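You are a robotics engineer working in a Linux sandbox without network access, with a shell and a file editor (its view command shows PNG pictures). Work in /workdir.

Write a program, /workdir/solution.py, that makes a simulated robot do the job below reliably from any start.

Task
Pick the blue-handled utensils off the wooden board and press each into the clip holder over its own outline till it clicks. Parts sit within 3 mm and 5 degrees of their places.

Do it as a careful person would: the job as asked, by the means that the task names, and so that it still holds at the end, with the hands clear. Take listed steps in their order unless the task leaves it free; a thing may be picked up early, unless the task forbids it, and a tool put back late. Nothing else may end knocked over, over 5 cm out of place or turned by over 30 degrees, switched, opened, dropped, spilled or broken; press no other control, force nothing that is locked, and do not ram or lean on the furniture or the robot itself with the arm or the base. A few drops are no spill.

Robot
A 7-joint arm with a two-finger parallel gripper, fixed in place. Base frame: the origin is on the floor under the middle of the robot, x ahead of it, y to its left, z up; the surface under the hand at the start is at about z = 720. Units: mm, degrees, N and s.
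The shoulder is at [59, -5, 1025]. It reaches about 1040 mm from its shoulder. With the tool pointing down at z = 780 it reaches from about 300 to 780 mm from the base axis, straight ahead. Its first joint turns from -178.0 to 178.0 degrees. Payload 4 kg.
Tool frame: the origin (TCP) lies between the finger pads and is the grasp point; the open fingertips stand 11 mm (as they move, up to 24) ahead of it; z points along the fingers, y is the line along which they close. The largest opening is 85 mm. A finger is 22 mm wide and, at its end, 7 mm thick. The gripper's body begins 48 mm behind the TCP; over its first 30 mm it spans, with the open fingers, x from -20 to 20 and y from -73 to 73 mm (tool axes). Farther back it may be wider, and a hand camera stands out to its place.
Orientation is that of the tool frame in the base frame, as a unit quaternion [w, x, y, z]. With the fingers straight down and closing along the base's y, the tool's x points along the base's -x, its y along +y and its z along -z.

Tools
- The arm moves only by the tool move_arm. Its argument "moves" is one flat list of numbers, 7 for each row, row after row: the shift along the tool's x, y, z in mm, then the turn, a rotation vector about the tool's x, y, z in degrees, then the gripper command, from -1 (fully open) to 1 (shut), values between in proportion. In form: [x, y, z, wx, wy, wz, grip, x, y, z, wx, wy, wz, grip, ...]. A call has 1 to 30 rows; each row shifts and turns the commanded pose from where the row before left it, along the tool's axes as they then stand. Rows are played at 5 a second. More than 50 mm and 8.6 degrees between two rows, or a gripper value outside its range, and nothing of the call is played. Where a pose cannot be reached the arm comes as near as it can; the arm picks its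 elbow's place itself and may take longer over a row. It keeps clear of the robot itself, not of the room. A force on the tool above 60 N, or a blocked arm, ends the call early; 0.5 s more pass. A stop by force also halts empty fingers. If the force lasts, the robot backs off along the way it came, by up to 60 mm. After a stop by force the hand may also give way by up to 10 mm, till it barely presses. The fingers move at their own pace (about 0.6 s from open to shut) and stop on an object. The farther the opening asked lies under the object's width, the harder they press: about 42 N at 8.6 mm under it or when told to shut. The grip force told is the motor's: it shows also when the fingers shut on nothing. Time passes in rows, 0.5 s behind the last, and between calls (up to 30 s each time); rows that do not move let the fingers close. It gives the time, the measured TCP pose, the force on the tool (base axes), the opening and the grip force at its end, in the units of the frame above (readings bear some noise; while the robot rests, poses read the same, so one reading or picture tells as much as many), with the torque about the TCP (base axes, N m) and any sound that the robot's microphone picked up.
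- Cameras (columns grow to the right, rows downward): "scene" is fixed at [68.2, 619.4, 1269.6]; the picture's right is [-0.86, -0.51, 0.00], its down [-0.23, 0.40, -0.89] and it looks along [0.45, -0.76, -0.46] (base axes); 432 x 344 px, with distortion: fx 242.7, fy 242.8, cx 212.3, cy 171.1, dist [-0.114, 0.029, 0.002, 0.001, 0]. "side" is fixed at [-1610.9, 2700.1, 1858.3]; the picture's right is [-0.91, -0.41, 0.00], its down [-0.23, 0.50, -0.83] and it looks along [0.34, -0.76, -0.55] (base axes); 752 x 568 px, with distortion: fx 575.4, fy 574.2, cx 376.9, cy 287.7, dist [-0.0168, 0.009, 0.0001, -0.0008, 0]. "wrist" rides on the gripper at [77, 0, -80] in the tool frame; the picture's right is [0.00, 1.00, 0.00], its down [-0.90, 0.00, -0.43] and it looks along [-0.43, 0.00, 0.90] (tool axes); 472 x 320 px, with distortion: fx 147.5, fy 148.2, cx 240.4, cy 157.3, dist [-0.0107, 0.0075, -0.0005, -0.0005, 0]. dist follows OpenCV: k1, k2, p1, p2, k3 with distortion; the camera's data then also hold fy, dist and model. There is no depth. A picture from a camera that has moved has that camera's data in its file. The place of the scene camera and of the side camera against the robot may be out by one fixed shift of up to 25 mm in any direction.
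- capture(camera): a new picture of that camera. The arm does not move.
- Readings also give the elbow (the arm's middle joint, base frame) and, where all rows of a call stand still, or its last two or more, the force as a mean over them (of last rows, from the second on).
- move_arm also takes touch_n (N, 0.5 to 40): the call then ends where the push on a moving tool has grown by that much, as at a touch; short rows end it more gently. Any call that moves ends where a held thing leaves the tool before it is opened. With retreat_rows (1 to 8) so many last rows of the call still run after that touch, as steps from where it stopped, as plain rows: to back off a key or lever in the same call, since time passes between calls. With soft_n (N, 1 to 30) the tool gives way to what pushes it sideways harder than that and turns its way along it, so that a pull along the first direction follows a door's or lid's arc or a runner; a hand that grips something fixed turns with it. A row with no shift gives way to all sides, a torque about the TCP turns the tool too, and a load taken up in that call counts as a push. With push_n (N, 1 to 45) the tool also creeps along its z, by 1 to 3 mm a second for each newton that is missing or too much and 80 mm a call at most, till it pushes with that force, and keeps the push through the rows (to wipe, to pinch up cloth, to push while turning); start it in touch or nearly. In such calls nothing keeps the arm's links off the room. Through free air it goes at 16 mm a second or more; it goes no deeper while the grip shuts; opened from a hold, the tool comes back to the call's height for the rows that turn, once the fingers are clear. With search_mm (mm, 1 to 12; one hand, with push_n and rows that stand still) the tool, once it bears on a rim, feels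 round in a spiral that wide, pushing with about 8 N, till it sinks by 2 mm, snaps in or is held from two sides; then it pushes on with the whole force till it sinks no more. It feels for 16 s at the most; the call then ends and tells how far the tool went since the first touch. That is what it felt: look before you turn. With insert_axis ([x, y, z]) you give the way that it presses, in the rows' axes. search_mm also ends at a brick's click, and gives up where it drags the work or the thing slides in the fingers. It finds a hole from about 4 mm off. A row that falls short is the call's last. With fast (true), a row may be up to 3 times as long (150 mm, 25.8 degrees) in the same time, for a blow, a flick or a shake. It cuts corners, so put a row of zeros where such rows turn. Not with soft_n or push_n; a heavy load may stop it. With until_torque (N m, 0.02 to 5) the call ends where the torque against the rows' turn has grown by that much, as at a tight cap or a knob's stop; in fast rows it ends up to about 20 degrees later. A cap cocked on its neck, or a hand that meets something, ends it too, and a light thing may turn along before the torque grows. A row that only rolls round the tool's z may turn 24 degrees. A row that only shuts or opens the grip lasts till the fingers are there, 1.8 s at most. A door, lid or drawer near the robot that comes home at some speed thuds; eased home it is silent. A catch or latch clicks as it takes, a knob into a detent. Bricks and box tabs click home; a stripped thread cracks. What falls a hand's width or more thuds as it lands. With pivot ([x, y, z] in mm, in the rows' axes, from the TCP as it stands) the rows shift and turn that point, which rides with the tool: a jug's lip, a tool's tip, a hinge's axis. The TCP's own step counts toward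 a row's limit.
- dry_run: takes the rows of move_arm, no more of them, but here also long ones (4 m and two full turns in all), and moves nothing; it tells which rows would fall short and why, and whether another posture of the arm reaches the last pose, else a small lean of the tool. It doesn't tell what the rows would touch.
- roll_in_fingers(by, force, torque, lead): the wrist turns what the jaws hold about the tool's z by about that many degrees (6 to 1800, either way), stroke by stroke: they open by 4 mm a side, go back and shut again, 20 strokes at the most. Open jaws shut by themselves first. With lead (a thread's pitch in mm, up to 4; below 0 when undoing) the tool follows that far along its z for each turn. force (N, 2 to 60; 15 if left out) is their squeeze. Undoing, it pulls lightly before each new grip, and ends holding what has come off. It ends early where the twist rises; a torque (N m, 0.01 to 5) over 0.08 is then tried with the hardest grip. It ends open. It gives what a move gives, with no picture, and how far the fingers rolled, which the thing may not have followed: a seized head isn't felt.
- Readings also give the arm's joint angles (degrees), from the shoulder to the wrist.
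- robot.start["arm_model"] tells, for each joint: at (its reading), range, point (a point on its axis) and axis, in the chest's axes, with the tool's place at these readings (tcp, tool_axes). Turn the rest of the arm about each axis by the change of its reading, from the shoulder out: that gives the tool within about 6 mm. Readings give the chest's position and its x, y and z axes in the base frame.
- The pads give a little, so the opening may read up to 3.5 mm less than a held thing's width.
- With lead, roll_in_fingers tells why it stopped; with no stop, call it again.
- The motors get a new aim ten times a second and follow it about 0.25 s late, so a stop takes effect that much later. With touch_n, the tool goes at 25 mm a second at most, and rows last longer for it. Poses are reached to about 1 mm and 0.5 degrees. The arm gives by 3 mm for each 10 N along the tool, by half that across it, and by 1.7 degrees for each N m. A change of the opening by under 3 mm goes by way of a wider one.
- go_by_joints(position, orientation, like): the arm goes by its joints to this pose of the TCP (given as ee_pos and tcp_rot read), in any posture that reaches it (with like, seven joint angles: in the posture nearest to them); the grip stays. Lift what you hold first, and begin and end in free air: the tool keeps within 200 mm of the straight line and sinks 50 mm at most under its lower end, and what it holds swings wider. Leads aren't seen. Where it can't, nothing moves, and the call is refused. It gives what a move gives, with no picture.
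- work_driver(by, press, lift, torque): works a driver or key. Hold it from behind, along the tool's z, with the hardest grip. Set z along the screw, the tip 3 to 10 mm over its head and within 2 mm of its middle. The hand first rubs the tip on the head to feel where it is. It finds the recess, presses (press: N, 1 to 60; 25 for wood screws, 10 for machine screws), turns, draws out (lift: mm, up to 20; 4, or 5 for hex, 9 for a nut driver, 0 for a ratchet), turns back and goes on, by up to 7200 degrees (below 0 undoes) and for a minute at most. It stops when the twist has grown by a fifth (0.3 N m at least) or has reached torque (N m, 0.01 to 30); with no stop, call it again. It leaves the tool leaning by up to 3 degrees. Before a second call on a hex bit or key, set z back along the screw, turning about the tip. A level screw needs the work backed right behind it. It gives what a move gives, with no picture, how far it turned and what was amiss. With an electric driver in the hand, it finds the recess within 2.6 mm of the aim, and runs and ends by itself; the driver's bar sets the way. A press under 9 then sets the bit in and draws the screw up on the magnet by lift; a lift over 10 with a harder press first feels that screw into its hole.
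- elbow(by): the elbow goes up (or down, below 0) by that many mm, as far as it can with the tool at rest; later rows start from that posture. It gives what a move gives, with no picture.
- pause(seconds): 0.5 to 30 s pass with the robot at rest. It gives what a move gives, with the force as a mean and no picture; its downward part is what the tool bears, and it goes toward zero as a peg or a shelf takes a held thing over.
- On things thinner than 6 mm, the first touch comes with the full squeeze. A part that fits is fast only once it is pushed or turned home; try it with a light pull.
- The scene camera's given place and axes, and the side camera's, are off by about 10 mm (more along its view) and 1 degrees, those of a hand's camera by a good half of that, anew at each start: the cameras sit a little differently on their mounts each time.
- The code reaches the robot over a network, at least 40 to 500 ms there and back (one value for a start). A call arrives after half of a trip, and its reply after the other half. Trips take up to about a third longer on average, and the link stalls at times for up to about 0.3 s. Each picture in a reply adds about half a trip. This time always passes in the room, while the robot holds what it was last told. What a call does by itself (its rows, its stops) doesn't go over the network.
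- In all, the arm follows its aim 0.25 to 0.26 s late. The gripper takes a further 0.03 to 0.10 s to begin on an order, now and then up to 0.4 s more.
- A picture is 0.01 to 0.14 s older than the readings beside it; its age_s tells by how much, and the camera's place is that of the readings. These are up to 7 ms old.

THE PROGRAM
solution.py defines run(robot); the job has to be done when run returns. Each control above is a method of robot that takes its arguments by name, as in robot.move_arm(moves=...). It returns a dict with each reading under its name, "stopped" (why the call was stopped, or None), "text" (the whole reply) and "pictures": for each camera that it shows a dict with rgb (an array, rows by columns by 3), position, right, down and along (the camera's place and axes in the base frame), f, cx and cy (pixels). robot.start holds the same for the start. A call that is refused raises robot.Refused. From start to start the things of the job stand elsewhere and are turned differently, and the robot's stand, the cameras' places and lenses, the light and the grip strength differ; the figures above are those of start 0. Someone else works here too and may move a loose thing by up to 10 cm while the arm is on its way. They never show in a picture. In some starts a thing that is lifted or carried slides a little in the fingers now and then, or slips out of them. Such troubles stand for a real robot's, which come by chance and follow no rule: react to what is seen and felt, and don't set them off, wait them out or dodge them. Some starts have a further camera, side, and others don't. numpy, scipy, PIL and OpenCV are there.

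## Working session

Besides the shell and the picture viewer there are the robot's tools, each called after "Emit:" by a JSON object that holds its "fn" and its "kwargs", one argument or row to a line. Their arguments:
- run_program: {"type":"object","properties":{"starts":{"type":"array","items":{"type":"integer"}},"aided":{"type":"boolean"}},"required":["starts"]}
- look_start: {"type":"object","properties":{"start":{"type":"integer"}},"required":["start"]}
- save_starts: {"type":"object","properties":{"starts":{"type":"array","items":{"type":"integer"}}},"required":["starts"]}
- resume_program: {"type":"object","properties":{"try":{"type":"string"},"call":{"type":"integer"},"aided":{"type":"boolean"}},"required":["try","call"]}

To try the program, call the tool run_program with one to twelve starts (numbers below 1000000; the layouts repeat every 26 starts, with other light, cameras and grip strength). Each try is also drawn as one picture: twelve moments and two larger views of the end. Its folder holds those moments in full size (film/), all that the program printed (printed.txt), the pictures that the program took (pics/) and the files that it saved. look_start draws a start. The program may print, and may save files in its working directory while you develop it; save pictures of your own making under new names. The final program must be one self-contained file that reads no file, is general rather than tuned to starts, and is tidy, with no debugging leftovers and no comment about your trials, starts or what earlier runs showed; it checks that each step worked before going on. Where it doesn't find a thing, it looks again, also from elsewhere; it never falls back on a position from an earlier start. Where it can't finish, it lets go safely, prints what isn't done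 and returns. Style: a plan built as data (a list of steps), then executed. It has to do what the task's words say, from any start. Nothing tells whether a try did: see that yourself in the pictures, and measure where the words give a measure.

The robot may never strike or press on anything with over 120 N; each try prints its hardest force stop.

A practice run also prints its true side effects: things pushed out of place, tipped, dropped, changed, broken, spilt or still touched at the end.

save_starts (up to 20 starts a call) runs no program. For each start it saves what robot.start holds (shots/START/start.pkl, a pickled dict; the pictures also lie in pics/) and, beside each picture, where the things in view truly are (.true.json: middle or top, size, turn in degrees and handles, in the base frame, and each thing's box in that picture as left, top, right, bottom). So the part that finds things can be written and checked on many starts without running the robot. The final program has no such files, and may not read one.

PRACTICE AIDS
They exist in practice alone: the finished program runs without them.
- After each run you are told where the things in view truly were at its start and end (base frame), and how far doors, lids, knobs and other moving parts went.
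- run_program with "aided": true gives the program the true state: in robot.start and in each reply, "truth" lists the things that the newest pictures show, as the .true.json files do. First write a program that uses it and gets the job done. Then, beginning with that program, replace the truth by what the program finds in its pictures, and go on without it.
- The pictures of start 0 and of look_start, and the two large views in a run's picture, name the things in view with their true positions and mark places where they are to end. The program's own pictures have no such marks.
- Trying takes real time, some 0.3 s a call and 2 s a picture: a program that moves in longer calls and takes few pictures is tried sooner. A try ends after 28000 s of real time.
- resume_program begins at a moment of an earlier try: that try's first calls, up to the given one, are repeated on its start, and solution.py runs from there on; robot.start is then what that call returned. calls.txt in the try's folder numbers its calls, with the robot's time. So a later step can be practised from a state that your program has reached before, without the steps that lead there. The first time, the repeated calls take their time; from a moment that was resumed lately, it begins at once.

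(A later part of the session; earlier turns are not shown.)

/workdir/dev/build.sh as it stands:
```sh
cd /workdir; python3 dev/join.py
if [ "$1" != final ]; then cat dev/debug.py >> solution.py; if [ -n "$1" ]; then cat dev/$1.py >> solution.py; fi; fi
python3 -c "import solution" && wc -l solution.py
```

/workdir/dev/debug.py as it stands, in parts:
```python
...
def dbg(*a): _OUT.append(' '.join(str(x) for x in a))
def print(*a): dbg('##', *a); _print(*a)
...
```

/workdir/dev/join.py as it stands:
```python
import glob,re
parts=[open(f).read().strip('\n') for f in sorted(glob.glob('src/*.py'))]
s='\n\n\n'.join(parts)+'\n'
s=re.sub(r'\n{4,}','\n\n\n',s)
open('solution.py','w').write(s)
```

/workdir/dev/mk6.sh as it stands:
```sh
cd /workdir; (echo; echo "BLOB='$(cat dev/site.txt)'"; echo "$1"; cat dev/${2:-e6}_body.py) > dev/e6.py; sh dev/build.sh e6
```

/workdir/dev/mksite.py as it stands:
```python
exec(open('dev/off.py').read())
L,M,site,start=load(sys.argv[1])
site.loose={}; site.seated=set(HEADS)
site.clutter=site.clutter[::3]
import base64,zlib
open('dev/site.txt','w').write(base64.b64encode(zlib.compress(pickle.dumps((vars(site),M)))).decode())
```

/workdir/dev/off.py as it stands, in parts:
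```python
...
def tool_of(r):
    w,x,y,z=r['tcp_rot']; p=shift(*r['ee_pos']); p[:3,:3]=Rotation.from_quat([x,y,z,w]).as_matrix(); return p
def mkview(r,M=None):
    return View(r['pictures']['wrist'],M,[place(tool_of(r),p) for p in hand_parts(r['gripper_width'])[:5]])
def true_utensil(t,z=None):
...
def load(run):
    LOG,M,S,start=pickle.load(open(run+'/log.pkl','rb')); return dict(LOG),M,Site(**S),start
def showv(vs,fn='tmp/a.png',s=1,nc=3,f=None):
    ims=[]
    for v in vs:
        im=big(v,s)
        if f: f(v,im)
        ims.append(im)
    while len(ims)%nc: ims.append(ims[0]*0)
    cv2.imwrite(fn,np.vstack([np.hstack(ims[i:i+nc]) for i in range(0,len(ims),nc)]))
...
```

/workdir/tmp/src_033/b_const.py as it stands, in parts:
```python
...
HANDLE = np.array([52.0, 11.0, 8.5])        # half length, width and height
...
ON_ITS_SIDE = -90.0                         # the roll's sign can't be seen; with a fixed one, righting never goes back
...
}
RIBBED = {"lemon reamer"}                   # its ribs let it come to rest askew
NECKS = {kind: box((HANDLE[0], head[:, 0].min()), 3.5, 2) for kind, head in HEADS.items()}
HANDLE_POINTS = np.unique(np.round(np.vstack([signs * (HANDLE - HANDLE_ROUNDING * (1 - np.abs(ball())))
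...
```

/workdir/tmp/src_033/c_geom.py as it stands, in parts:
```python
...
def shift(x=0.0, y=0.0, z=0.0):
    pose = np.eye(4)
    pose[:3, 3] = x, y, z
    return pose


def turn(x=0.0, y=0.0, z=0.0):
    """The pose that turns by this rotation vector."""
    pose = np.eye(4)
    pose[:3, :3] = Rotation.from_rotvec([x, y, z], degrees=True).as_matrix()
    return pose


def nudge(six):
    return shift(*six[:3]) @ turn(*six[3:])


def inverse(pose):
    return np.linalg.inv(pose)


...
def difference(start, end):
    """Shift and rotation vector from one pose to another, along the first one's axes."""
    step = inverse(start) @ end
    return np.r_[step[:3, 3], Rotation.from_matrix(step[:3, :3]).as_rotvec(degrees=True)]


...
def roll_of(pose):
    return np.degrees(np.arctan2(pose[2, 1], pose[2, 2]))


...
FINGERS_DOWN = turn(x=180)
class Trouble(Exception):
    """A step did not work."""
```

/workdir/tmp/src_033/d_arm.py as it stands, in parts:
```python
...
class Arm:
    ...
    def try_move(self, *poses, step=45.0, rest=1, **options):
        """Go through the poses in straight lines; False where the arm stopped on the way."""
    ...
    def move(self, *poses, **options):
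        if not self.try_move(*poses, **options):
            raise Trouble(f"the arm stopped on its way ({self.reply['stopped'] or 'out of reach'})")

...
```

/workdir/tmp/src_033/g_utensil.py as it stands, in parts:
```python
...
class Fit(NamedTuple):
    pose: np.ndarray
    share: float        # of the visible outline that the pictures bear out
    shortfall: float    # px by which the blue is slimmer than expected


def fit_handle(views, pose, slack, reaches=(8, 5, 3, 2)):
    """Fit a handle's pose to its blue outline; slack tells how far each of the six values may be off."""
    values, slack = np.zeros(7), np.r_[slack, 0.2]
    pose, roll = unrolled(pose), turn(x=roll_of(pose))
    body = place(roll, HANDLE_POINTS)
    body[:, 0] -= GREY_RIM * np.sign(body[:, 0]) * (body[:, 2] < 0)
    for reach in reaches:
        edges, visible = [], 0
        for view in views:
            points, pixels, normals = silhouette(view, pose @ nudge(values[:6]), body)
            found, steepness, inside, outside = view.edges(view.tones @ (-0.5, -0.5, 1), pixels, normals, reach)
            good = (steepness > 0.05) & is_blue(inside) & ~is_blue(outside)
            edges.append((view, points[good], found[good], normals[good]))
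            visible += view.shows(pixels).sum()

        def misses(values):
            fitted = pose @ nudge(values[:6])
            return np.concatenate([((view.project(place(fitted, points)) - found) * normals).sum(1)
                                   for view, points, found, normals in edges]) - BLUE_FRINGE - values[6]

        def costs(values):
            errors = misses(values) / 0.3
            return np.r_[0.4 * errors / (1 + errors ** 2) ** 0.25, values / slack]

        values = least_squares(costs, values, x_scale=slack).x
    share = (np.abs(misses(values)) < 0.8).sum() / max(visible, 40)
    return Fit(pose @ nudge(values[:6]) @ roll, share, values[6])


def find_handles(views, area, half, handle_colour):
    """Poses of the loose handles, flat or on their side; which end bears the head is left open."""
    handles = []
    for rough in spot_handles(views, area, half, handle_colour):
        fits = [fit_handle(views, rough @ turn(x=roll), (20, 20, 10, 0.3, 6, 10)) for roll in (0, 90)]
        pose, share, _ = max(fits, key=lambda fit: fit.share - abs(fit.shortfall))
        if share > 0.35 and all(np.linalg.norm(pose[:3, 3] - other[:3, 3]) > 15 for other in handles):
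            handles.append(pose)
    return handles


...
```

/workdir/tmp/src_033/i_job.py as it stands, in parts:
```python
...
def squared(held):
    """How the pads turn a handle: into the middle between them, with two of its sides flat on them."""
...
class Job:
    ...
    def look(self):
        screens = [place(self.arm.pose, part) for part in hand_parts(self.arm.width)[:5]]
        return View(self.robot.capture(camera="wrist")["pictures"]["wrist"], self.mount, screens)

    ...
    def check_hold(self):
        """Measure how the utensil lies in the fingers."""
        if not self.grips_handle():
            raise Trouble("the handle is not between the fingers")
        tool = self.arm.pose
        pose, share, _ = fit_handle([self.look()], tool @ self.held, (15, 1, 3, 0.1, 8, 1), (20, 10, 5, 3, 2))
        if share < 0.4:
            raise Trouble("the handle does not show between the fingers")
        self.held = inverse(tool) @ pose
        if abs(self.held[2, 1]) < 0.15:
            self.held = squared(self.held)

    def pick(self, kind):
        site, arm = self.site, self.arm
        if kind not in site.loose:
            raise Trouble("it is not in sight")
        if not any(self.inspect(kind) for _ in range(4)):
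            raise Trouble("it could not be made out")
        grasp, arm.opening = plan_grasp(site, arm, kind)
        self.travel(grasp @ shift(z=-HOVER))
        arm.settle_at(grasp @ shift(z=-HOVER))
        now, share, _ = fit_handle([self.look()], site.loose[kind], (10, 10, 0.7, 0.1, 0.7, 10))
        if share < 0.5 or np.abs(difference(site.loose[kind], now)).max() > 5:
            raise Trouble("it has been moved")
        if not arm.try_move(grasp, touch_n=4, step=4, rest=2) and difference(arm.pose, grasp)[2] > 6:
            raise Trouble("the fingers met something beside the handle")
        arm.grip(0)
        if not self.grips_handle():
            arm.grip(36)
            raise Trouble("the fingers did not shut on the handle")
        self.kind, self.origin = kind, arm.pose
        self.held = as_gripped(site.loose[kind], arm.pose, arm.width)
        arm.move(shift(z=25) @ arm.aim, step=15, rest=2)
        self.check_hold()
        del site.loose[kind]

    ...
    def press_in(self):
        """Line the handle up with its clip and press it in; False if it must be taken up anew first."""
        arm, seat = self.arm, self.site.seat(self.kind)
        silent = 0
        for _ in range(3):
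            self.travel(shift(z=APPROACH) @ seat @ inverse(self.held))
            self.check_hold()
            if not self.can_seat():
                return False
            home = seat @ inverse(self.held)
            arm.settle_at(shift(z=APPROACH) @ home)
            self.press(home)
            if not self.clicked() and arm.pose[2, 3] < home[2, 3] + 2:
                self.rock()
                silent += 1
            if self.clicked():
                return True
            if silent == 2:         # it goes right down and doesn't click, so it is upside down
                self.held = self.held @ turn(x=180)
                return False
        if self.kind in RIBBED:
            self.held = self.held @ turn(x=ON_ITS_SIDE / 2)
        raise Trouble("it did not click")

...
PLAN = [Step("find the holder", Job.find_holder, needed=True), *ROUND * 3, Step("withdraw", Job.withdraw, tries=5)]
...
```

```bash
cd /workdir && cat > tmp/t6.py <<'E'
exec(open('dev/off.py').read())
import re
for run in sys.argv[1:]:
    L,M,site,start=load(run)
    txt=open(run+'/dbg.txt').read().split('\n'); kind=None
    for l in txt:
        m=re.match(r'\[\d+\] inspect (\w+ ?\w*) (True|False)',l)
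        if m: kind=m.group(1)
        m=re.match(r'\[(\d+)\] held \[(.*?)\] share (\S+) w (\S+)(.*)',l)
        if not m: continue
        n=int(m.group(1)); h=np.array(m.group(2).split(),float)
        if abs(h[3])>60 or kind!='lemon reamer': continue
        r=L[n]; v=mkview(r,M); held=FINGERS_DOWN@nudge(h); tool=tool_of(r)
        out=[]
        for roll in (-45,-30,-15,0,15,30,45):
            f=fit_handle([v],tool@held@turn(x=roll),(15,.5,3,0.1,8,1),(5,3,2)); out.append(f'{f.share:.2f}/{f.shortfall:+.1f}')
        print(run[5:],n,'w',m.group(4),'r',h[3],' '.join(out),m.group(5).split(']')[-1])
E
python3 tmp/t6.py runs/033_start80 runs/022_start52 runs/023_start52 runs/024_start52 runs/025_start52 runs/033_start9[4-7]
```

```text
033_start80 347 w 22.6 r -12.3 0.55/+0.0 0.47/+0.0 0.53/+0.0 0.53/+0.0 0.47/-0.0 0.47/+0.1 0.47/+0.0  
033_start80 421 w 23.1 r 0.0 0.88/+0.0 0.78/+0.1 0.83/+0.0 0.80/+0.0 0.71/+0.1 0.74/+0.1 0.82/+0.0  
033_start80 423 w 23.1 r -0.0 0.76/+0.1 0.74/+0.1 0.69/+0.1 0.68/+0.0 0.67/+0.1 0.67/+0.1 0.64/+0.1  
033_start80 446 w 22.8 r -0.0 0.62/+0.0 0.74/+0.0 0.73/-0.0 0.76/-0.0 0.73/+0.0 0.74/+0.0 0.74/-0.0  
033_start80 557 w 23.0 r 0.0 0.93/+0.1 0.82/+0.1 0.75/+0.1 0.76/+0.0 0.76/+0.1 0.77/+0.1 0.75/+0.1  
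033_start80 559 w 23.0 r -0.0 0.75/+0.1 0.76/+0.1 0.65/+0.0 0.67/+0.0 0.67/+0.1 0.65/+0.1 0.67/+0.0  
033_start80 571 w 22.6 r -0.0 0.73/+0.1 0.80/+0.1 0.70/+0.0 0.67/+0.0 0.65/+0.1 0.64/+0.1 0.64/+0.1  
033_start80 583 w 22.6 r -0.0 0.70/+0.0 0.76/+0.1 0.69/+0.0 0.65/+0.0 0.61/+0.1 0.59/+0.1 0.70/+0.0  
033_start80 641 w 22.5 r -0.0 0.85/+0.1 0.93/+0.1 1.05/+0.1 1.01/+0.1 0.89/+0.1 0.89/+0.1 0.83/+0.1  
033_start80 643 w 22.5 r -0.0 0.79/+0.1 0.78/+0.1 0.95/+0.1 0.91/+0.1 0.73/+0.1 0.81/+0.1 0.79/+0.1  
033_start80 667 w 21.6 r 0.0 0.92/+0.0 0.96/+0.0 0.96/+0.0 0.96/-0.0 0.96/+0.0 0.93/+0.0 0.94/-0.0  
033_start80 728 w 22.0 r 0.0 0.83/+0.1 0.86/+0.1 0.90/+0.0 0.97/+0.0 0.89/+0.1 0.84/+0.1 0.79/+0.1  
033_start80 730 w 22.0 r -0.0 0.81/+0.1 0.88/+0.1 0.90/+0.0 1.00/+0.0 0.89/+0.1 0.85/+0.1 0.85/+0.1  
033_start80 752 w 22.0 r -0.0 0.93/+0.1 0.97/+0.1 0.88/+0.0 1.00/+0.0 0.97/+0.1 0.95/+0.1 0.96/+0.0  
033_start80 812 w 22.2 r 0.0 0.86/+0.0 0.94/+0.1 1.00/+0.1 1.05/+0.1 0.95/+0.1 0.92/+0.1 0.87/+0.1  
033_start80 814 w 22.2 r -0.0 0.86/+0.1 0.80/+0.1 0.82/+0.1 0.94/+0.0 0.86/+0.1 0.83/+0.1 0.78/+0.1  Traceback (most recent call last):
  File "/workdir/tmp/t6.py", line 4, in <module>
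    L,M,site,start=load(run)
                   ~~~~^^^^^
  File "<string>", line 25, in load
FileNotFoundError: [Errno 2] No such file or directory: 'runs/022_start52/log.pkl'
```

```bash
cd /workdir && python3 - <<'E'
exec(open('dev/off.py').read())
L,M,site,start=load('runs/033_start80')
ims=[]
for n in (421,423,557,559,641,643,728,812):
    a=np.asarray(L[n]['pictures']['wrist']['rgb'])[100:300,180:300]
    a=cv2.resize(a[...,::-1],None,fx=3,fy=3,interpolation=cv2.INTER_CUBIC).copy(); cv2.putText(a,str(n),(5,20),0,0.7,(0,255,255),2); ims.append(a)
cv2.imwrite('tmp/a.png',np.vstack([np.hstack(ims[:4]),np.hstack(ims[4:])]))
E
```

```text
(no output)
```

View /workdir/tmp/a.png

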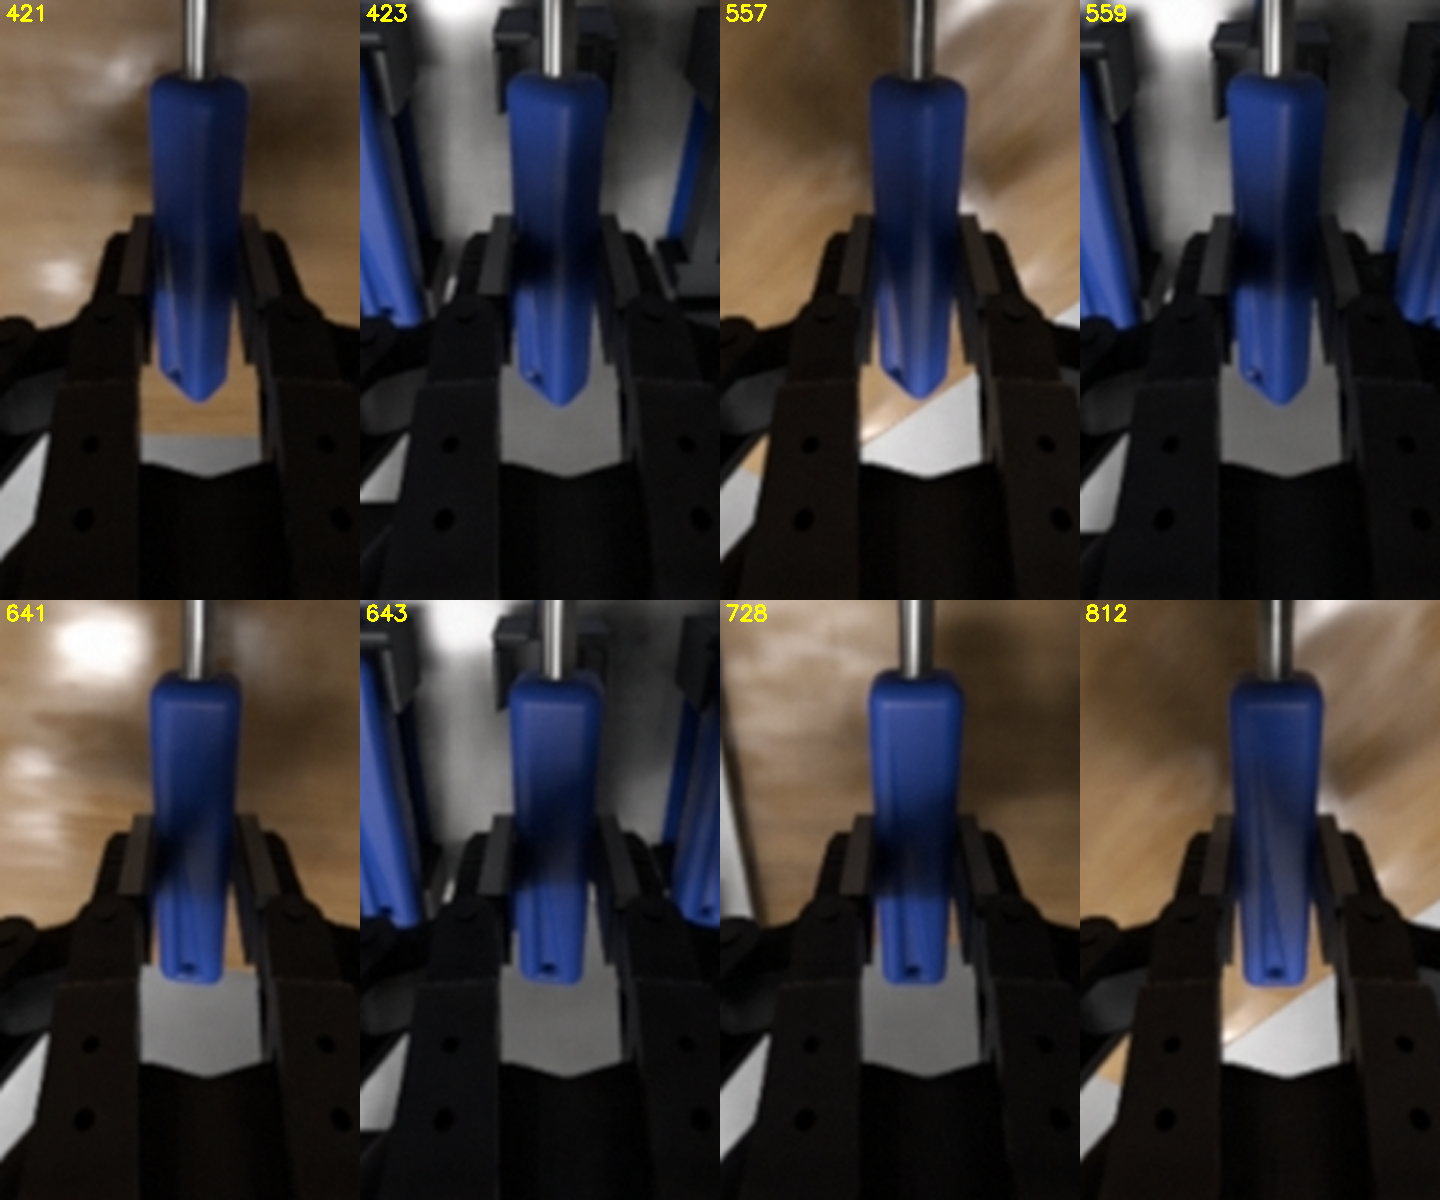

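```bash
cd /workdir && cat > tmp/t6.py <<'E'
exec(open('dev/off.py').read())
import re
def items(runs):
  for run in runs:
    if not os.path.exists(run+'/log.pkl'): continue
    L,M,site,start=load(run)
    txt=open(run+'/dbg.txt').read().split('\n'); kind=None
    for l in txt:
        m=re.match(r'\[\d+\] inspect (\w+ ?\w*) (True|False)',l)
        if m: kind=m.group(1)
        m=re.match(r'\[(\d+)\] held \[(.*?)\] share (\S+) w (\S+)(.*)',l)
        if not m: continue
        n=int(m.group(1)); h=np.array(m.group(2).split(),float)
        r=L[n]; yield run,n,kind,mkview(r,M),tool_of(r),FINGERS_DOWN@nudge(h),r['gripper_width'],m.group(5).split(']')[-1]
if __name__=='__main__':
  for run,n,kind,v,tool,held,w,tr in items(sys.argv[1:]):
    out=[]
    for roll in (-40,0,40):
        f=fit_handle([v],tool@held@turn(x=roll),(15,1,3,20,8,1),(5,3,2)); out.append((f.share,difference(tool@held,f.pose)[3]))
    best=max(out)
    print(run[5:],n,kind.split()[-1],'w',w,'r0 %.0f'%roll_of(FINGERS_DOWN@held),' '.join('%.2f@%.0f'%o for o in out),'=> %.0f'%best[1],tr)
E
python3 tmp/t6.py runs/033_start80 runs/033_start93
```

```text
033_start80 45 whisk w 22.1 r0 -0 0.89@-49 0.97@-5 0.87@33 => -5  
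033_start80 48 whisk w 22.1 r0 -0 0.86@-45 0.95@-2 0.82@41 => -2  
033_start80 76 brush w 22.3 r0 -0 0.94@-58 0.95@-10 1.08@36 => 36  
033_start80 175 brush w 21.8 r0 -0 0.94@-48 0.98@-1 0.92@52 => -1  
033_start80 194 brush w 22.0 r0 -0 0.83@-50 0.97@-1 0.83@53 => -1  
033_start80 244 brush w 21.9 r0 -0 1.00@-29 1.04@-1 0.95@51 => -1  
033_start80 246 brush w 21.9 r0 -0 0.84@-54 0.86@-5 0.82@49 => -5  
033_start80 272 scoop w 22.2 r0 -0 0.90@-42 1.01@-2 0.85@44 => -2  
033_start80 318 scoop w 22.1 r0 -0 0.90@-36 1.00@0 0.82@44 => 0  
033_start80 320 scoop w 22.1 r0 -0 0.85@-41 0.97@-0 0.83@47 => -0  
033_start80 347 reamer w 22.6 r0 -12 0.53@-22 0.50@-1 0.57@21 => 21  
033_start80 401 reamer w 17.3 r0 -90 0.85@-11 0.88@1 0.78@4 => 1  
033_start80 421 reamer w 23.1 r0 -0 0.94@-47 0.79@-9 0.77@35 => -47  
033_start80 423 reamer w 23.1 r0 -0 0.73@-46 0.71@-10 0.72@41 => -46  
033_start80 446 reamer w 22.8 r0 -0 0.73@-48 0.75@7 0.72@33 => 7  
033_start80 486 mallet w 22.0 r0 -0 0.85@-51 0.98@-2 0.88@40 => -2  
033_start80 489 mallet w 22.0 r0 -0 0.90@-43 0.97@-2 0.92@45 => -2  
033_start80 535 reamer w 23.4 r0 -180 0.95@-48 0.87@-5 0.90@50 => -48  
033_start80 557 reamer w 23.0 r0 -0 0.90@-47 0.79@-12 0.71@47 => -47  
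033_start80 559 reamer w 23.0 r0 -0 0.78@-44 0.70@-9 0.66@34 => -44  
033_start80 571 reamer w 22.6 r0 -0 0.79@-47 0.68@-9 0.68@28 => -47  
033_start80 583 reamer w 22.6 r0 -0 0.75@-48 0.62@-1 0.68@35 => -48  
033_start80 641 reamer w 22.5 r0 -0 0.92@-43 1.03@-7 0.89@46 => -7  
033_start80 643 reamer w 22.5 r0 -0 0.86@-52 0.97@-6 0.81@29 => -6  
033_start80 667 reamer w 21.6 r0 -0 1.02@-41 1.00@2 0.96@39 => -41  
033_start80 728 reamer w 22.0 r0 -0 0.84@-44 0.95@-2 0.84@36 => -2  
033_start80 730 reamer w 22.0 r0 -0 0.85@-45 0.98@-2 0.84@37 => -2  
033_start80 752 reamer w 22.0 r0 -0 0.97@-44 1.00@-1 0.97@43 => -1  
033_start80 790 reamer w 22.1 r0 180 0.87@-59 0.99@-2 0.90@56 => -2  
033_start80 812 reamer w 22.2 r0 -0 0.94@-38 1.05@-2 0.88@42 => -2  
033_start80 814 reamer w 22.2 r0 -0 0.84@-48 0.93@-1 0.82@41 => -1  
033_start93 45 whisk w 21.8 r0 -0 0.62@-46 0.86@-2 0.70@35 => -2  
033_start93 48 whisk w 21.8 r0 -0 0.64@-52 0.74@-4 0.72@25 => -4  
033_start93 77 brush w 21.9 r0 -0 0.68@-45 0.98@0 0.73@35 => 0  
033_start93 80 brush w 21.9 r0 -0 0.62@-44 0.82@-1 0.63@33 => -1  
033_start93 107 scoop w 22.2 r0 -0 0.88@-39 0.99@-1 0.88@39 => -1  
033_start93 109 scoop w 22.2 r0 -0 0.87@-39 0.97@-1 0.86@39 => -1  
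033_start93 271 reamer w 23.6 r0 16 0.69@-25 0.92@0 0.92@1 => 0  
033_start93 290 reamer w 22.1 r0 -0 0.81@-42 0.96@-1 0.80@38 => -1  
033_start93 337 reamer w 22.0 r0 -0 0.90@-43 1.04@-1 0.89@38 => -1  
033_start93 339 reamer w 22.0 r0 -0 0.79@-41 0.95@0 0.85@41 => 0  
033_start93 366 mallet w 22.3 r0 -0 0.78@-45 0.95@-7 0.75@39 => -7  
033_start93 369 mallet w 22.3 r0 -0 0.77@-23 0.89@-6 0.74@39 => -6  
```

```bash
cd /workdir && python3 - <<'E'
p='src/g_utensil.py'; s=open(p).read()
s=s.replace('''    shortfall: float    # px by which the blue is slimmer than expected
''','''    shortfall: float    # px by which the blue is slimmer than expected
    scatter: float      # px by which the edges that were found miss the outline
''')
s=s.replace('''    share = (np.abs(misses(values)) < 0.8).sum() / max(visible, 40)
    return Fit(pose @ nudge(values[:6]) @ roll, share, values[6])''','''    errors = np.abs(misses(values))
    scatter = (np.minimum(errors, 1.5).sum() + 1.5) / (len(errors) + 1)
    return Fit(pose @ nudge(values[:6]) @ roll, (errors < 0.8).sum() / max(visible, 40), values[6], scatter)''')
open(p,'w').write(s)
E
cat > tmp/t7.py <<'E'
exec(open('tmp/t6.py').read().split("if __name__")[0])
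res=[]
for run,n,kind,v,tool,held,w,tr in items(sys.argv[2:]):
    out=[]
    for roll in (-40,0,40):
        f=fit_handle([v],tool@held@turn(x=roll),(15,1,3,20,8,1),(5,3,2)); out.append((f.scatter,difference(tool@held,f.pose)[3],f.share))
    res.append((run[5:],n,kind.split()[-1],w,roll_of(FINGERS_DOWN@held),out,tr))
pickle.dump(res,open(sys.argv[1],'wb'))
E
(python3 tmp/t7.py tmp/r1.pkl runs/033_* & python3 tmp/t7.py tmp/r2.pkl runs/017_* runs/013_* runs/02[6-9]_* runs/03[0-2]_*; wait)
cat > tmp/t8.py <<'E'
import pickle,numpy as np
res=pickle.load(open('tmp/r1.pkl','rb'))+pickle.load(open('tmp/r2.pkl','rb'))
print(len(res)); ok=[]
for run,n,kind,w,r0,out,tr in res:
    best=min(out)
    if abs(best[1])>9 or w>22.6: print(run,n,kind,'w',w,'r0 %.0f'%r0,' '.join('%.2f@%.0f/%.2f'%o for o in out),'=> %.0f'%best[1],'ratio %.2f'%(best[0]/out[1][0]),tr)
    else: ok.append((best[1],w))
ok=np.array(ok); print(len(ok),np.percentile(ok,[0,1,5,50,95,99,100],axis=0).T)
E
python3 tmp/t8.py
```

```text
494
033_start78 207 mallet w 22.3 r0 -0 0.26@-25/1.02 0.25@6/1.02 0.24@57/1.02 => 57 ratio 0.95  
033_start80 76 brush w 22.3 r0 -0 0.31@-58/0.94 0.27@-10/0.95 0.28@36/1.08 => -10 ratio 1.00  
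033_start80 347 reamer w 22.6 r0 -12 0.33@-22/0.53 0.49@-1/0.50 0.35@21/0.57 => -22 ratio 0.67  
033_start80 421 reamer w 23.1 r0 -0 0.28@-47/0.94 0.34@-9/0.79 0.35@35/0.77 => -47 ratio 0.80  
033_start80 423 reamer w 23.1 r0 -0 0.43@-46/0.73 0.46@-10/0.71 0.54@41/0.72 => -46 ratio 0.92  
033_start80 446 reamer w 22.8 r0 -0 0.29@-48/0.73 0.33@7/0.75 0.35@33/0.72 => -48 ratio 0.88  
033_start80 535 reamer w 23.4 r0 -180 0.22@-48/0.95 0.31@-5/0.87 0.21@50/0.90 => 50 ratio 0.70  
033_start80 557 reamer w 23.0 r0 -0 0.28@-47/0.90 0.43@-12/0.79 0.47@47/0.71 => -47 ratio 0.64  
033_start80 559 reamer w 23.0 r0 -0 0.36@-44/0.78 0.43@-9/0.70 0.43@34/0.66 => -44 ratio 0.84  
033_start80 571 reamer w 22.6 r0 -0 0.48@-47/0.79 0.53@-9/0.68 0.53@28/0.68 => -47 ratio 0.91  
033_start80 583 reamer w 22.6 r0 -0 0.45@-48/0.75 0.48@-1/0.62 0.57@35/0.68 => -48 ratio 0.93  
033_start82 130 reamer w 23.4 r0 24 0.47@-23/0.67 0.33@-3/0.68 0.45@38/0.62 => -3 ratio 1.00  
033_start82 149 reamer w 22.7 r0 -0 0.36@-44/0.87 0.27@-7/1.01 0.29@20/0.90 => -7 ratio 1.00  
033_start82 151 reamer w 22.7 r0 -0 0.41@-7/0.83 0.22@-6/0.93 0.28@25/0.83 => -6 ratio 1.00  
033_start86 45 whisk w 22.0 r0 -0 0.46@-15/0.80 0.45@-0/0.81 0.35@56/0.68 => 56 ratio 0.79  
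033_start91 149 reamer w 23.0 r0 -12 0.53@-32/0.70 0.49@2/0.76 0.44@59/0.73 => 59 ratio 0.91  
033_start93 271 reamer w 23.6 r0 16 0.27@-25/0.69 0.15@0/0.92 0.15@1/0.92 => 0 ratio 1.00  
033_start96 245 reamer w 22.9 r0 -0 0.26@-43/0.85 0.23@-9/0.96 0.27@34/0.81 => -9 ratio 1.00  
033_start96 247 reamer w 22.9 r0 -0 0.32@-48/0.80 0.21@-9/0.96 0.30@33/0.83 => -9 ratio 1.00  
033_start97 49 whisk w 22.0 r0 -0 0.23@-45/0.68 0.33@-2/0.75 0.35@43/0.65 => -45 ratio 0.69  
033_start99 102 scoop w 21.9 r0 -0 0.32@-45/0.75 0.34@-3/0.87 0.43@20/0.75 => -45 ratio 0.94  
017_start52 72 brush w 22.3 r0 -0 0.33@-59/0.86 0.45@1/0.90 0.44@18/0.82 => -59 ratio 0.74 
017_start52 151 mallet w 22.2 r0 -0 0.40@-35/0.83 0.46@1/0.92 0.48@52/0.82 => -35 ratio 0.86 
017_start53 205 mallet w 22.7 r0 -0 0.42@-16/0.85 0.28@-3/0.99 0.36@52/0.75 => -3 ratio 1.00 
017_start53 208 mallet w 22.7 r0 -0 0.35@-42/0.85 0.20@-5/1.00 0.36@42/0.84 => -5 ratio 1.00 
017_start54 252 reamer w 16.8 r0 -114 0.30@-52/0.69 0.38@11/0.85 0.24@32/0.93 => 32 ratio 0.63 
017_start56 134 reamer w 23.8 r0 28 0.41@-35/0.62 0.34@-4/0.76 0.52@21/0.58 => -4 ratio 1.00 
017_start56 152 reamer w 23.3 r0 -0 0.34@-34/0.97 0.22@8/1.09 0.35@48/0.86 => 8 ratio 1.00 
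017_start56 198 mallet w 22.0 r0 -0 0.39@-28/0.88 0.49@5/0.90 0.41@54/0.83 => -28 ratio 0.78 
017_start60 190 reamer w 22.8 r0 -0 0.22@-44/0.98 0.19@-7/1.07 0.28@31/0.95 => -7 ratio 1.00 
017_start60 192 reamer w 22.8 r0 -0 0.32@-46/0.89 0.25@-6/1.00 0.37@27/0.84 => -6 ratio 1.00 
017_start65 150 reamer w 22.6 r0 -0 0.36@-14/0.92 0.38@-6/0.86 0.34@43/0.77 => 43 ratio 0.88 
017_start67 117 brush w 21.9 r0 -0 0.17@-42/0.90 0.17@8/0.90 0.16@41/0.88 => 41 ratio 0.91 
017_start67 172 reamer w 23.0 r0 16 0.36@-64/0.79 0.25@-5/0.93 0.22@42/0.85 => 42 ratio 0.87 
013_start29 158 mallet w 22.0 r0 -0 0.37@-60/0.85 0.38@2/1.01 0.58@11/0.75 => -60 ratio 0.98 
013_start30 46 whisk w 22.2 r0 -0 0.43@-42/0.75 0.41@-1/0.86 0.39@41/0.79 => 41 ratio 0.94 
013_start30 134 reamer w 23.3 r0 28 0.40@-58/0.51 0.21@3/0.68 0.22@8/0.72 => 3 ratio 1.00 
013_start32 113 whisk w 23.3 r0 -0 0.32@-55/0.90 0.21@13/1.05 0.40@13/0.95 => 13 ratio 1.00 
013_start32 115 whisk w 23.3 r0 -0 0.41@-50/0.70 0.31@11/0.89 0.38@14/0.81 => 11 ratio 1.00 
013_start32 121 whisk w 23.3 r0 -0 0.32@-8/0.85 0.21@10/0.99 0.32@15/0.95 => 10 ratio 1.00 
013_start32 420 scoop w 23.2 r0 -0 0.20@-52/0.92 0.39@-9/0.74 0.47@39/0.78 => -52 ratio 0.52 
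013_start32 441 scoop w 22.0 r0 -0 0.49@-7/0.60 0.43@-2/0.62 0.39@45/0.45 => 45 ratio 0.93 
013_start34 81 whisk w 22.0 r0 -0 0.47@-53/0.68 0.46@-5/0.84 0.34@45/0.75 => 45 ratio 0.75 
013_start37 440 mallet w 22.0 r0 -0 0.43@-22/0.76 0.26@1/0.95 0.26@41/0.81 => 41 ratio 0.98 
013_start38 44 whisk w 22.0 r0 -0 0.32@-52/0.84 0.32@-1/0.98 0.45@26/0.92 => -52 ratio 0.98 
013_start39 132 reamer w 23.4 r0 -0 0.33@-10/1.00 0.36@-5/0.92 0.33@58/0.84 => -10 ratio 0.90 
013_start39 135 reamer w 22.9 r0 -0 0.32@-46/0.76 0.26@-10/0.90 0.35@35/0.78 => -10 ratio 1.00 
013_start40 157 mallet w 21.8 r0 -0 0.30@-42/0.80 0.32@1/0.88 0.28@39/0.82 => 39 ratio 0.89 
027_start55 76 reamer w 23.7 r0 -45 0.58@-36/0.45 0.40@19/0.75 0.38@21/0.81 => 21 ratio 0.94  27
027_start55 141 reamer w 23.4 r0 -45 0.37@-37/0.74 0.29@-3/0.96 0.21@37/1.13 => 37 ratio 0.73  9
029_start55 93 reamer w 23.0 r0 -66 0.28@-61/0.74 0.29@19/0.82 0.29@22/0.89 => -61 ratio 0.97  61
030_start56 64 reamer w 23.5 r0 28 0.40@-23/0.60 0.36@-8/0.64 0.41@31/0.51 => -8 ratio 1.00  6
030_start56 113 scoop w 22.1 r0 180 0.21@-56/0.89 0.17@-10/0.95 0.21@59/0.90 => -10 ratio 1.00  4
030_start56 141 whisk w 22.0 r0 180 0.22@-45/0.88 0.28@8/0.92 0.26@49/0.88 => -45 ratio 0.78  1
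031_start56 90 reamer w 23.4 r0 28 0.38@-30/0.67 0.32@-3/0.80 0.41@16/0.69 => -3 ratio 1.00  5
031_start56 108 reamer w 22.6 r0 -0 0.40@-55/0.84 0.42@7/0.95 0.56@21/0.71 => -55 ratio 0.95  10
031_start56 204 mallet w 21.9 r0 180 0.26@-56/0.89 0.23@-7/0.98 0.22@58/0.91 => 58 ratio 0.98  2
031_start56 287 whisk w 22.0 r0 -0 0.45@-42/0.80 0.47@-2/0.77 0.48@49/0.74 => -42 ratio 0.95  176
031_start56 398 mallet w 22.2 r0 -0 0.59@-41/0.72 0.52@2/0.88 0.44@53/0.71 => 53 ratio 0.85  2
435 [[-8.53245709 -7.01627681 -4.95059006 -1.34712938  2.00697225  5.52922952
   8.68206023]
 [17.         21.634      21.8        22.         22.33       22.5
  22.6       ]]
```

```bash
cd /workdir && cp tmp/src_033/g_utensil.py src/g_utensil.py && python3 - <<'E'
p='src/g_utensil.py'; s=open(p).read()
s=s.replace('''def find_handles(''','''def fit_roll(views, pose):
    """The pose of a handle that is held askew; its roll shows in the outline of its tail."""
    fits = [fit_handle(views, pose @ turn(x=roll), (15, 1, 3, 20, 8, 1), (5, 3, 2)) for roll in (0, -40, 40)]
    return max(fits, key=lambda fit: fit.share).pose


def find_handles(''')
open(p,'w').write(s)
p='src/b_const.py'; s=open(p).read()
s=s.replace('''RIBBED = {"lemon reamer"}                   # its ribs let it come to rest askew
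''','')
open(p,'w').write(s)
p='src/i_job.py'; s=open(p).read()
s=s.replace('''        if self.kind in RIBBED:
            self.held = self.held @ turn(x=ON_ITS_SIDE / 2)
''','')
s=s.replace('''        tool = self.arm.pose
        pose, share, _ = fit_handle([self.look()], tool @ self.held, (15, 1, 3, 0.1, 8, 1), (20, 10, 5, 3, 2))
        if share < 0.4:
            raise Trouble("the handle does not show between the fingers")
        self.held = inverse(tool) @ pose
        if abs(self.held[2, 1]) < 0.15:
            self.held = squared(self.held)
''','''        tool, views = self.arm.pose, [self.look()]
        pose, share, _ = fit_handle(views, tool @ self.held, (15, 1, 3, 0.1, 8, 1), (20, 10, 5, 3, 2))
        if share < 0.4:
            raise Trouble("the handle does not show between the fingers")
        if self.arm.width > 2 * HANDLE[1] + 0.6:
            pose = fit_roll(views, pose)
        self.held = inverse(tool) @ pose
        if abs(self.held[2, 1]) < 0.2:
            self.held = squared(self.held)

    def reach_down(self, grasp):
        """Bring the fingers down round the handle; where one lands on something, try a little to either side."""
        arm = self.arm
        for aside in (0, 2.5, -2.5):
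            if aside:
                back = difference(arm.pose, grasp)[2] + 4
                arm.move(arm.aim @ shift(z=-4), grasp @ shift(0, aside, -back), rest=2)
            if (arm.try_move(grasp @ shift(y=aside), touch_n=4, step=2 if aside else 4, rest=2)
                    or difference(arm.pose, grasp)[2] < 6):
                return
        raise Trouble("the fingers met something beside the handle")
''')
s=s.replace('''        if not arm.try_move(grasp, touch_n=4, step=4, rest=2) and difference(arm.pose, grasp)[2] > 6:
            raise Trouble("the fingers met something beside the handle")
''','''        self.reach_down(grasp)
''')
open(p,'w').write(s)
E
cat dev/e9_body.py; cat runs/033_start93/calls.txt | sed -n '126,134p'
```

```text
import base64,zlib
def run(robot):
    spy=_Spy(robot); job=Job(spy); S,job.mount=pickle.loads(zlib.decompress(base64.b64decode(BLOB))); site=job.site=Site(**S); arm=job.arm
    site.seated=set(SEATED)
    arm.move(raised(arm.aim,site.travel_height+40)); arm.grip(85)
    tr=lambda k:_T['blue-handled '+k].get('tilt',0)
    global best_grasp
    bg=best_grasp
    for kind,lean in KINDS:
        job.survey()
        best_grasp=lambda u:(0,0,0)
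        for _ in range(3):
          try:
            job.pick(kind)
            U=site.holder@shift(-30,290,HANDLE[2]+5-7)@turn(y=-3)
            job.travel(shift(z=20)@U@turn(x=lean)@inverse(moved_to(FINGERS_DOWN,job.held[:3,3]))); job.lower_and_let_go(U); job.look()
            break
          except Trouble as e: _print('prep',e); job.setbacks=1; job.recover(); job.survey()
        best_grasp=bg
        _print('PREPARED',kind,tr(kind),spy.n); dbg('PREPARED',kind,tr(kind))
        job.surveyed=False; site.loose.pop(kind,None)
        ok=carry_out(job,Step(kind,Job.stow,(kind,),5)); _print(kind,ok,kind in site.seated,spy.n)
    open('dbg.txt', 'w').write('\n'.join(_OUT) + '\n'); pickle.dump((_LOG, job.mount, vars(site), {k: v for k, v in robot.start.items() if k != 'pictures'}), open('log.pkl', 'wb'))
126 271.6 s capture
127 278.0 s move_arm
128 279.6 s move_arm
129 281.2 s move_arm
130 282.8 s move_arm
131 283.2 s capture
132 286.9 s move_arm
133 288.5 s move_arm
134 291.3 s move_arm
```

```bash
cd /workdir && sh dev/build.sh && grep -n "sits" runs/033_start93/dbg.txt | head -4
```

```text
1428 solution.py
11:[62] sits whisk True
20:[94] sits basting brush True
28:[121] sits portion scoop True
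67:[353] sits lemon reamer True
```

Emit:
{"fn": "resume_program", "kwargs": {
  "try": "033_start93",
  "call": 126,
  "aided": true
}}

```text
start 93: the program ran to its end; ended at 827 s after 272 calls; force stops 0; side effects: none; picture: runs/034_start93/film.png
truly, at the start (base frame, mm): blue-handled portion scoop middle [665.0, 278.0, 741.0], turned -87.0 degrees; blue-handled basting brush middle [655.0, 360.0, 740.0], turned 91.0 degrees; blue-handled whisk middle [681.0, 202.0, 747.0], turned 93.0 degrees; blue-handled lemon reamer middle [645.0, -444.0, 737.0], turned -91.0 degrees; blue-handled meat mallet middle [675.0, -313.0, 744.0], turned 92.0 degrees; utensil clip holder middle [675.0, -105.0, 750.0], turned -90.0 degrees
truly, at the end (base frame, mm): blue-handled portion scoop middle [662.0, 15.0, 758.0], turned -90.0 degrees; blue-handled basting brush middle [667.0, -45.0, 764.0], turned -90.0 degrees; blue-handled whisk middle [676.0, -105.0, 764.0], turned -90.0 degrees; blue-handled lemon reamer middle [655.0, -165.0, 764.0], turned -90.0 degrees; blue-handled meat mallet middle [667.0, -225.0, 764.0], turned -90.0 degrees; utensil clip holder middle [675.0, -105.0, 750.0], turned -90.0 degrees; long wooden board middle [710.0, -15.0, 726.0], turned -90.0 degrees; dessert fork middle [852.0, -60.0, 742.0], turned 93.0 degrees; soup spoon middle [845.0, -310.0, 738.0], turned 84.0 degrees; red-handled portion scoop middle [845.0, 260.0, 741.0], turned 4.0 degrees
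seat the meat mallet: the arm stopped on its way (stopped in row 7: the held thing left the tool; the commanded pose is now the measured one)
seat the meat mallet: the handle is not between the fingers
seat the meat mallet: the arm stopped on its way (stopped in row 11: the held thing left the tool; the commanded pose is now the measured one)
All five utensils sit in their clips.
```

```bash
cd /workdir && grep -v "stop: None" runs/034_start93/dbg.txt | cut -c1-175 | tail -n +8
```

```text
[37] survey {'mallet': '(51,-206,4 h-178 p1 r0)', 'reamer': '(-69,-337,-4 h-1 p5 r-0)'} walls ['(36,-383,-19 h-90 p0 r0)'] board (36,90,-7 h0 p0 r0) [174. 408.] 10s
[42] inspect lemon reamer True (-69,-339,-7 h-1 p5 r-0) 3s
   grasp [ 30.7   1.7  19.2 -16.   -4.   -0. ] 29 1s
   [46] stop: stopped in row 13: the force on the tool changed by as much   [ 635.5 -440.3  756.1] F [0.5 0.1 0.8] M [0.03, -0.01, 0.01] w 28.8 
[49] held [-34.3   1.9 -22.3  16.1  -2.6   1. ] share 0.86 w 23.5 err [-2.9  3.1  0.1] [42.0, 184.0, 42.0] 5
   [51] stop: stopped in row 7: the force on the tool changed by as much a  [670.4 122.3 772.8] F [0.1 1.1 0.9] M [-0.02, -0.01, 0.0] w 22.7 
[54] set down (-4,237,78 h-1 p0 r164) 0s
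[59] inspect lemon reamer True (-37,223,8 h-1 p4 r0) 1s
   grasp [ 0.  -0.  16.5 -0.  -0.   0. ] 36 0s
[68] held [ -2.6   0.  -18.   -0.   -4.4  -0. ] share 0.9 w 23.2 err [-1.2  0.5 -0.4] [42.0, 184.0, 42.0] 9
[70] held [ -2.5   0.  -18.3   0.   -3.9  -0. ] share 0.86 w 22.9 err [-1.3 -0.2 -0.8] [42.0, 184.0, 42.0] 9
[81] pressed True [-0.8  0.  -0.7  0.1 -0.4 -0.2] F [-2.2  1.2 11.4]
[84] sits lemon reamer True
[89] inspect meat mallet True (51,-207,4 h-178 p1 r-0) 2s
   grasp [ 1.2 -1.2 16.4  4.   4.   0. ] 36 0s
[98] held [  1.6   0.  -15.9  -0.   -4.5  -0. ] share 0.92 w 22.3 err [ 2.3  0.1 -0.4] [44.0, 208.0, 28.0] 2
   [99] stop: stopped in row 7: the held thing left the tool; the commande  [ 678.5 -252.3  837.7] F [-0.4 -1.   0.3] M [-0.03, -0.07, 0.0] w 0.0 
## seat the meat mallet: the arm stopped on its way (stopped in row 7: the held thing left the tool; the commanded pose is now the measured one)
[116] holder again [ 674.1 -104.4  738.6] 0.0 mount [-6.  -3.2  9.7  0.2  0.2  0.1]
[137] survey {'mallet': '(64,-209,4 h-179 p2 r-0)'} walls ['(34,-379,-19 h-90 p0 r0)'] board (35,90,-7 h-0 p0 r0) [174. 408.] 8s
[143] inspect meat mallet True (63,-211,4 h-178 p2 r0) 2s
   grasp [ 2.3  0.  16.3 -0.   8.   0. ] 36 0s
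## seat the meat mallet: the handle is not between the fingers
[168] holder again [ 674.2 -104.3  738.6] 0.1 mount [-6.  -3.2  9.7  0.2  0.2  0.1]
[185] survey {'mallet': '(64,-207,4 h-176 p1 r0)'} walls ['(36,-383,-19 h-90 p0 r0)'] board (36,90,-7 h0 p0 r0) [174. 408.] 9s
[191] inspect meat mallet True (63,-208,4 h-177 p2 r-0) 2s
   grasp [ 2.3  0.  16.3 -0.   8.   0. ] 36 0s
[199] held [  0.1   0.  -16.3  -0.   -9.3  -0. ] share 0.9 w 21.9 err [ 2.1  0.7 -0.8] [44.0, 208.0, 28.0] 2
   [200] stop: stopped in row 11: the held thing left the tool; the command  [ 668.8 -248.5  838.5] F [-0.4 -0.1 -0.1] M [-0.01, 0.03, -0.05] w 0.1 
## seat the meat mallet: the arm stopped on its way (stopped in row 11: the held thing left the tool; the commanded pose is now the measured one)
[217] holder again [ 674.2 -104.2  738.6] 0.1 mount [-6.  -3.2  9.7  0.2  0.2  0.1]
[238] survey {'mallet': '(16,-144,13 h-164 p-1 r0)'} walls ['(34,-382,-19 h-90 p0 r0)'] board (35,90,-7 h-0 p0 r0) [174. 408.] 9s
[244] inspect meat mallet True (16,-146,15 h-164 p-4 r0) 1s
   grasp [-16.    0.   17.7  -0.    0.   -0. ] 36 0s
[252] held [ 16.8   0.  -20.5   0.   -0.9  -0. ] share 0.78 w 22.1 err [ 1.8 -0.3  4.1] [44.0, 208.0, 28.0] 2
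[254] held [ 15.7   0.  -23.4  -0.    6.    0. ] share 0.88 w 22.1 err [0.6 0.2 0.2] [44.0, 208.0, 28.0] 7
[263] pressed True [ 0.7  0.5  1.8 -0.   0.1  0. ] F [-0.7  0.7  7.1]
[266] sits meat mallet True
[271] sits lemon reamer True
[271] sits meat mallet True
[271] sits whisk True
[271] sits portion scoop True
[271] sits basting brush True
## All five utensils sit in their clips.
calls 272 time 826.3 cpu 71 max J3 42.0 elbow-wall 283
```

```bash
cd /workdir && cat > dev/e11.py <<'E'
_pg=plan_grasp
def plan_grasp(site,arm,kind):
    g,o=_pg(site,arm,kind)
    if kind=='lemon reamer' and g[1,3]<-400: g=shift(y=2)@g
    return g,o
PLAN[:]=[s for s in PLAN[:8] if 'mallet' not in s.name]
E
sh dev/build.sh e11
```

```text
1434 solution.py
```

Emit:
{"fn": "resume_program", "kwargs": {
  "try": "033_start93",
  "call": 126,
  "aided": true
}}

```text
start 93: the program ran to its end; ended at 446 s after 89 calls; force stops 0; side effects: none; picture: runs/035_start93/film.png
truly, at the start (base frame, mm): blue-handled portion scoop middle [665.0, 278.0, 741.0], turned -87.0 degrees; blue-handled basting brush middle [655.0, 360.0, 740.0], turned 91.0 degrees; blue-handled whisk middle [681.0, 202.0, 747.0], turned 93.0 degrees; blue-handled lemon reamer middle [645.0, -444.0, 737.0], turned -91.0 degrees; blue-handled meat mallet middle [675.0, -313.0, 744.0], turned 92.0 degrees; utensil clip holder middle [675.0, -105.0, 750.0], turned -90.0 degrees
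truly, at the end (base frame, mm): blue-handled portion scoop middle [662.0, 15.0, 758.0], turned -90.0 degrees; blue-handled basting brush middle [667.0, -45.0, 764.0], turned -90.0 degrees; blue-handled whisk middle [676.0, -105.0, 764.0], turned -90.0 degrees; blue-handled lemon reamer middle [655.0, -165.0, 764.0], turned -90.0 degrees; blue-handled meat mallet middle [675.0, -313.0, 744.0], turned 92.0 degrees; utensil clip holder middle [675.0, -105.0, 750.0], turned -90.0 degrees; long wooden board middle [710.0, -15.0, 726.0], turned -90.0 degrees; dessert fork middle [852.0, -60.0, 742.0], turned 93.0 degrees; soup spoon middle [845.0, -310.0, 738.0], turned 84.0 degrees; red-handled portion scoop middle [845.0, 260.0, 741.0], turned 4.0 degrees
Not seated: meat mallet
```

```bash
cd /workdir && grep -v "stop: None" runs/035_start93/dbg.txt | cut -c1-175 | tail -n +8
```

```text
[37] survey {'mallet': '(51,-206,4 h-178 p1 r-0)', 'reamer': '(-70,-337,-3 h-1 p5 r-0)'} walls ['(34,-383,-19 h-90 p0 r0)'] board (36,89,-7 h-0 p0 r0) [174. 408.] 11s
[42] inspect lemon reamer True (-70,-339,-7 h-1 p4 r-0) 3s
   grasp [ 16.    1.7  17.9 -16.   -0.   -0. ] 29 1s
   [47] stop: stopped in row 11: the force on the tool changed by as much   [ 619.2 -435.3  760. ] F [ 0.  -0.2  0.5] M [-0.01, 0.01, 0.02] w 28.9 
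   [49] stop: stopped in row 8: the force on the tool changed by as much a  [ 621.5 -440.2  755.8] F [-0.2 -0.2  0.7] M [-0.01, -0.03, -0.01] w 28.4 
[52] held [-18.6   1.8 -24.2  15.   -6.    0.4] share 0.7 w 23.7 err [-2.4  1.6 -0.2] [42.0, 184.0, 42.0] 5
   [54] stop: stopped in row 7: the force on the tool changed by as much a  [633.6 119.5 771.7] F [ 0.   1.  -0.4] M [0.03, 0.05, -0.05] w 23.7 
[57] set down (-38,236,78 h-1 p-3 r165) 0s
[62] inspect lemon reamer True (-59,219,7 h-0 p5 r-0) 1s
   grasp [ 0.   0.  16.5 -0.   0.   0. ] 36 0s
[71] held [ -0.4   0.  -19.7  -0.   -5.6  -0. ] share 1.0 w 22.2 err [-0.6  0.5  0.2] [42.0, 184.0, 42.0] 5
[73] held [ -0.6   0.  -20.5  -0.   -4.9  -0. ] share 0.99 w 22.2 err [-0.7 -0.4 -1.1] [42.0, 184.0, 42.0] 0
[81] pressed True [-0.7  0.1 -0.5  0.2  0.4  0. ] F [-2.5  0.1  6.3]
[84] sits lemon reamer True
[89] sits lemon reamer True
[89] sits basting brush True
[89] sits portion scoop True
[89] sits whisk True
## Not seated: meat mallet
calls 89 time 445.6 cpu 32 max J3 18.8 elbow-wall 297
```

```bash
cd /workdir && grep -h "^SEATED\|KINDS=" runs/027_start55/solution.py runs/029_start55/solution.py | cut -c1-200; grep -n "sits" runs/017_start55/dbg.txt | head -4; head -2 runs/027_start55/calls.txt; sed -i 's/best_grasp=lambda u:(0,0,0)/best_grasp=lambda s,u:(0,0,0)/; s/job.lower_and_let_go(U)/job.lower_and_let_go()/' dev/e9_body.py; python3 dev/mksite.py runs/017_start55
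```

```text
SEATED=['whisk','basting brush','portion scoop']; KINDS=[('lemon reamer',50)]
SEATED=['whisk','basting brush','portion scoop']; KINDS=[('lemon reamer',66),('meat mallet',66)]
10:[60] sits whisk True
19:[92] sits basting brush True
28:[121] sits portion scoop True
37:[149] sits lemon reamer True
1 0.1 s capture
2 11.7 s go_by_joints
```

```bash
cd /workdir && sh dev/mk6.sh "SEATED=['whisk','basting brush','portion scoop']; KINDS=[('lemon reamer',44)]" e9
```

```text
1454 solution.py
```

Emit:
{"fn": "resume_program", "kwargs": {
  "try": "017_start55",
  "call": 121,
  "aided": true
}}

```text
start 55: the program ran to its end; ended at 362 s after 109 calls; force stops 0; side effects: none; picture: runs/036_start55/film.png
truly, at the start (base frame, mm): blue-handled portion scoop middle [615.0, 378.0, 741.0], turned -87.0 degrees; blue-handled basting brush middle [620.0, 454.0, 740.0], turned 88.0 degrees; blue-handled whisk middle [520.0, 263.0, 742.0], turned 92.0 degrees; blue-handled lemon reamer middle [609.0, -288.0, 749.0], turned -87.0 degrees; blue-handled meat mallet middle [541.0, -211.0, 740.0], turned 81.0 degrees; utensil clip holder middle [625.0, -5.0, 750.0], turned -90.0 degrees; soup spoon middle [795.0, -210.0, 738.0], turned 84.0 degrees
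truly, at the end (base frame, mm): blue-handled portion scoop middle [612.0, 115.0, 758.0], turned -90.0 degrees; blue-handled basting brush middle [617.0, 55.0, 764.0], turned -90.0 degrees; blue-handled whisk middle [626.0, -5.0, 764.0], turned -90.0 degrees; blue-handled lemon reamer middle [605.0, -65.0, 764.0], turned -90.0 degrees; blue-handled meat mallet middle [541.0, -211.0, 740.0], turned 81.0 degrees; utensil clip holder middle [625.0, -5.0, 750.0], turned -90.0 degrees; long wooden board middle [660.0, 85.0, 726.0], turned -90.0 degrees; dessert fork middle [802.0, 40.0, 742.0], turned 93.0 degrees; soup spoon middle [795.0, -210.0, 738.0], turned 84.0 degrees
PREPARED lemon reamer 10 39
lemon reamer True True 109
```

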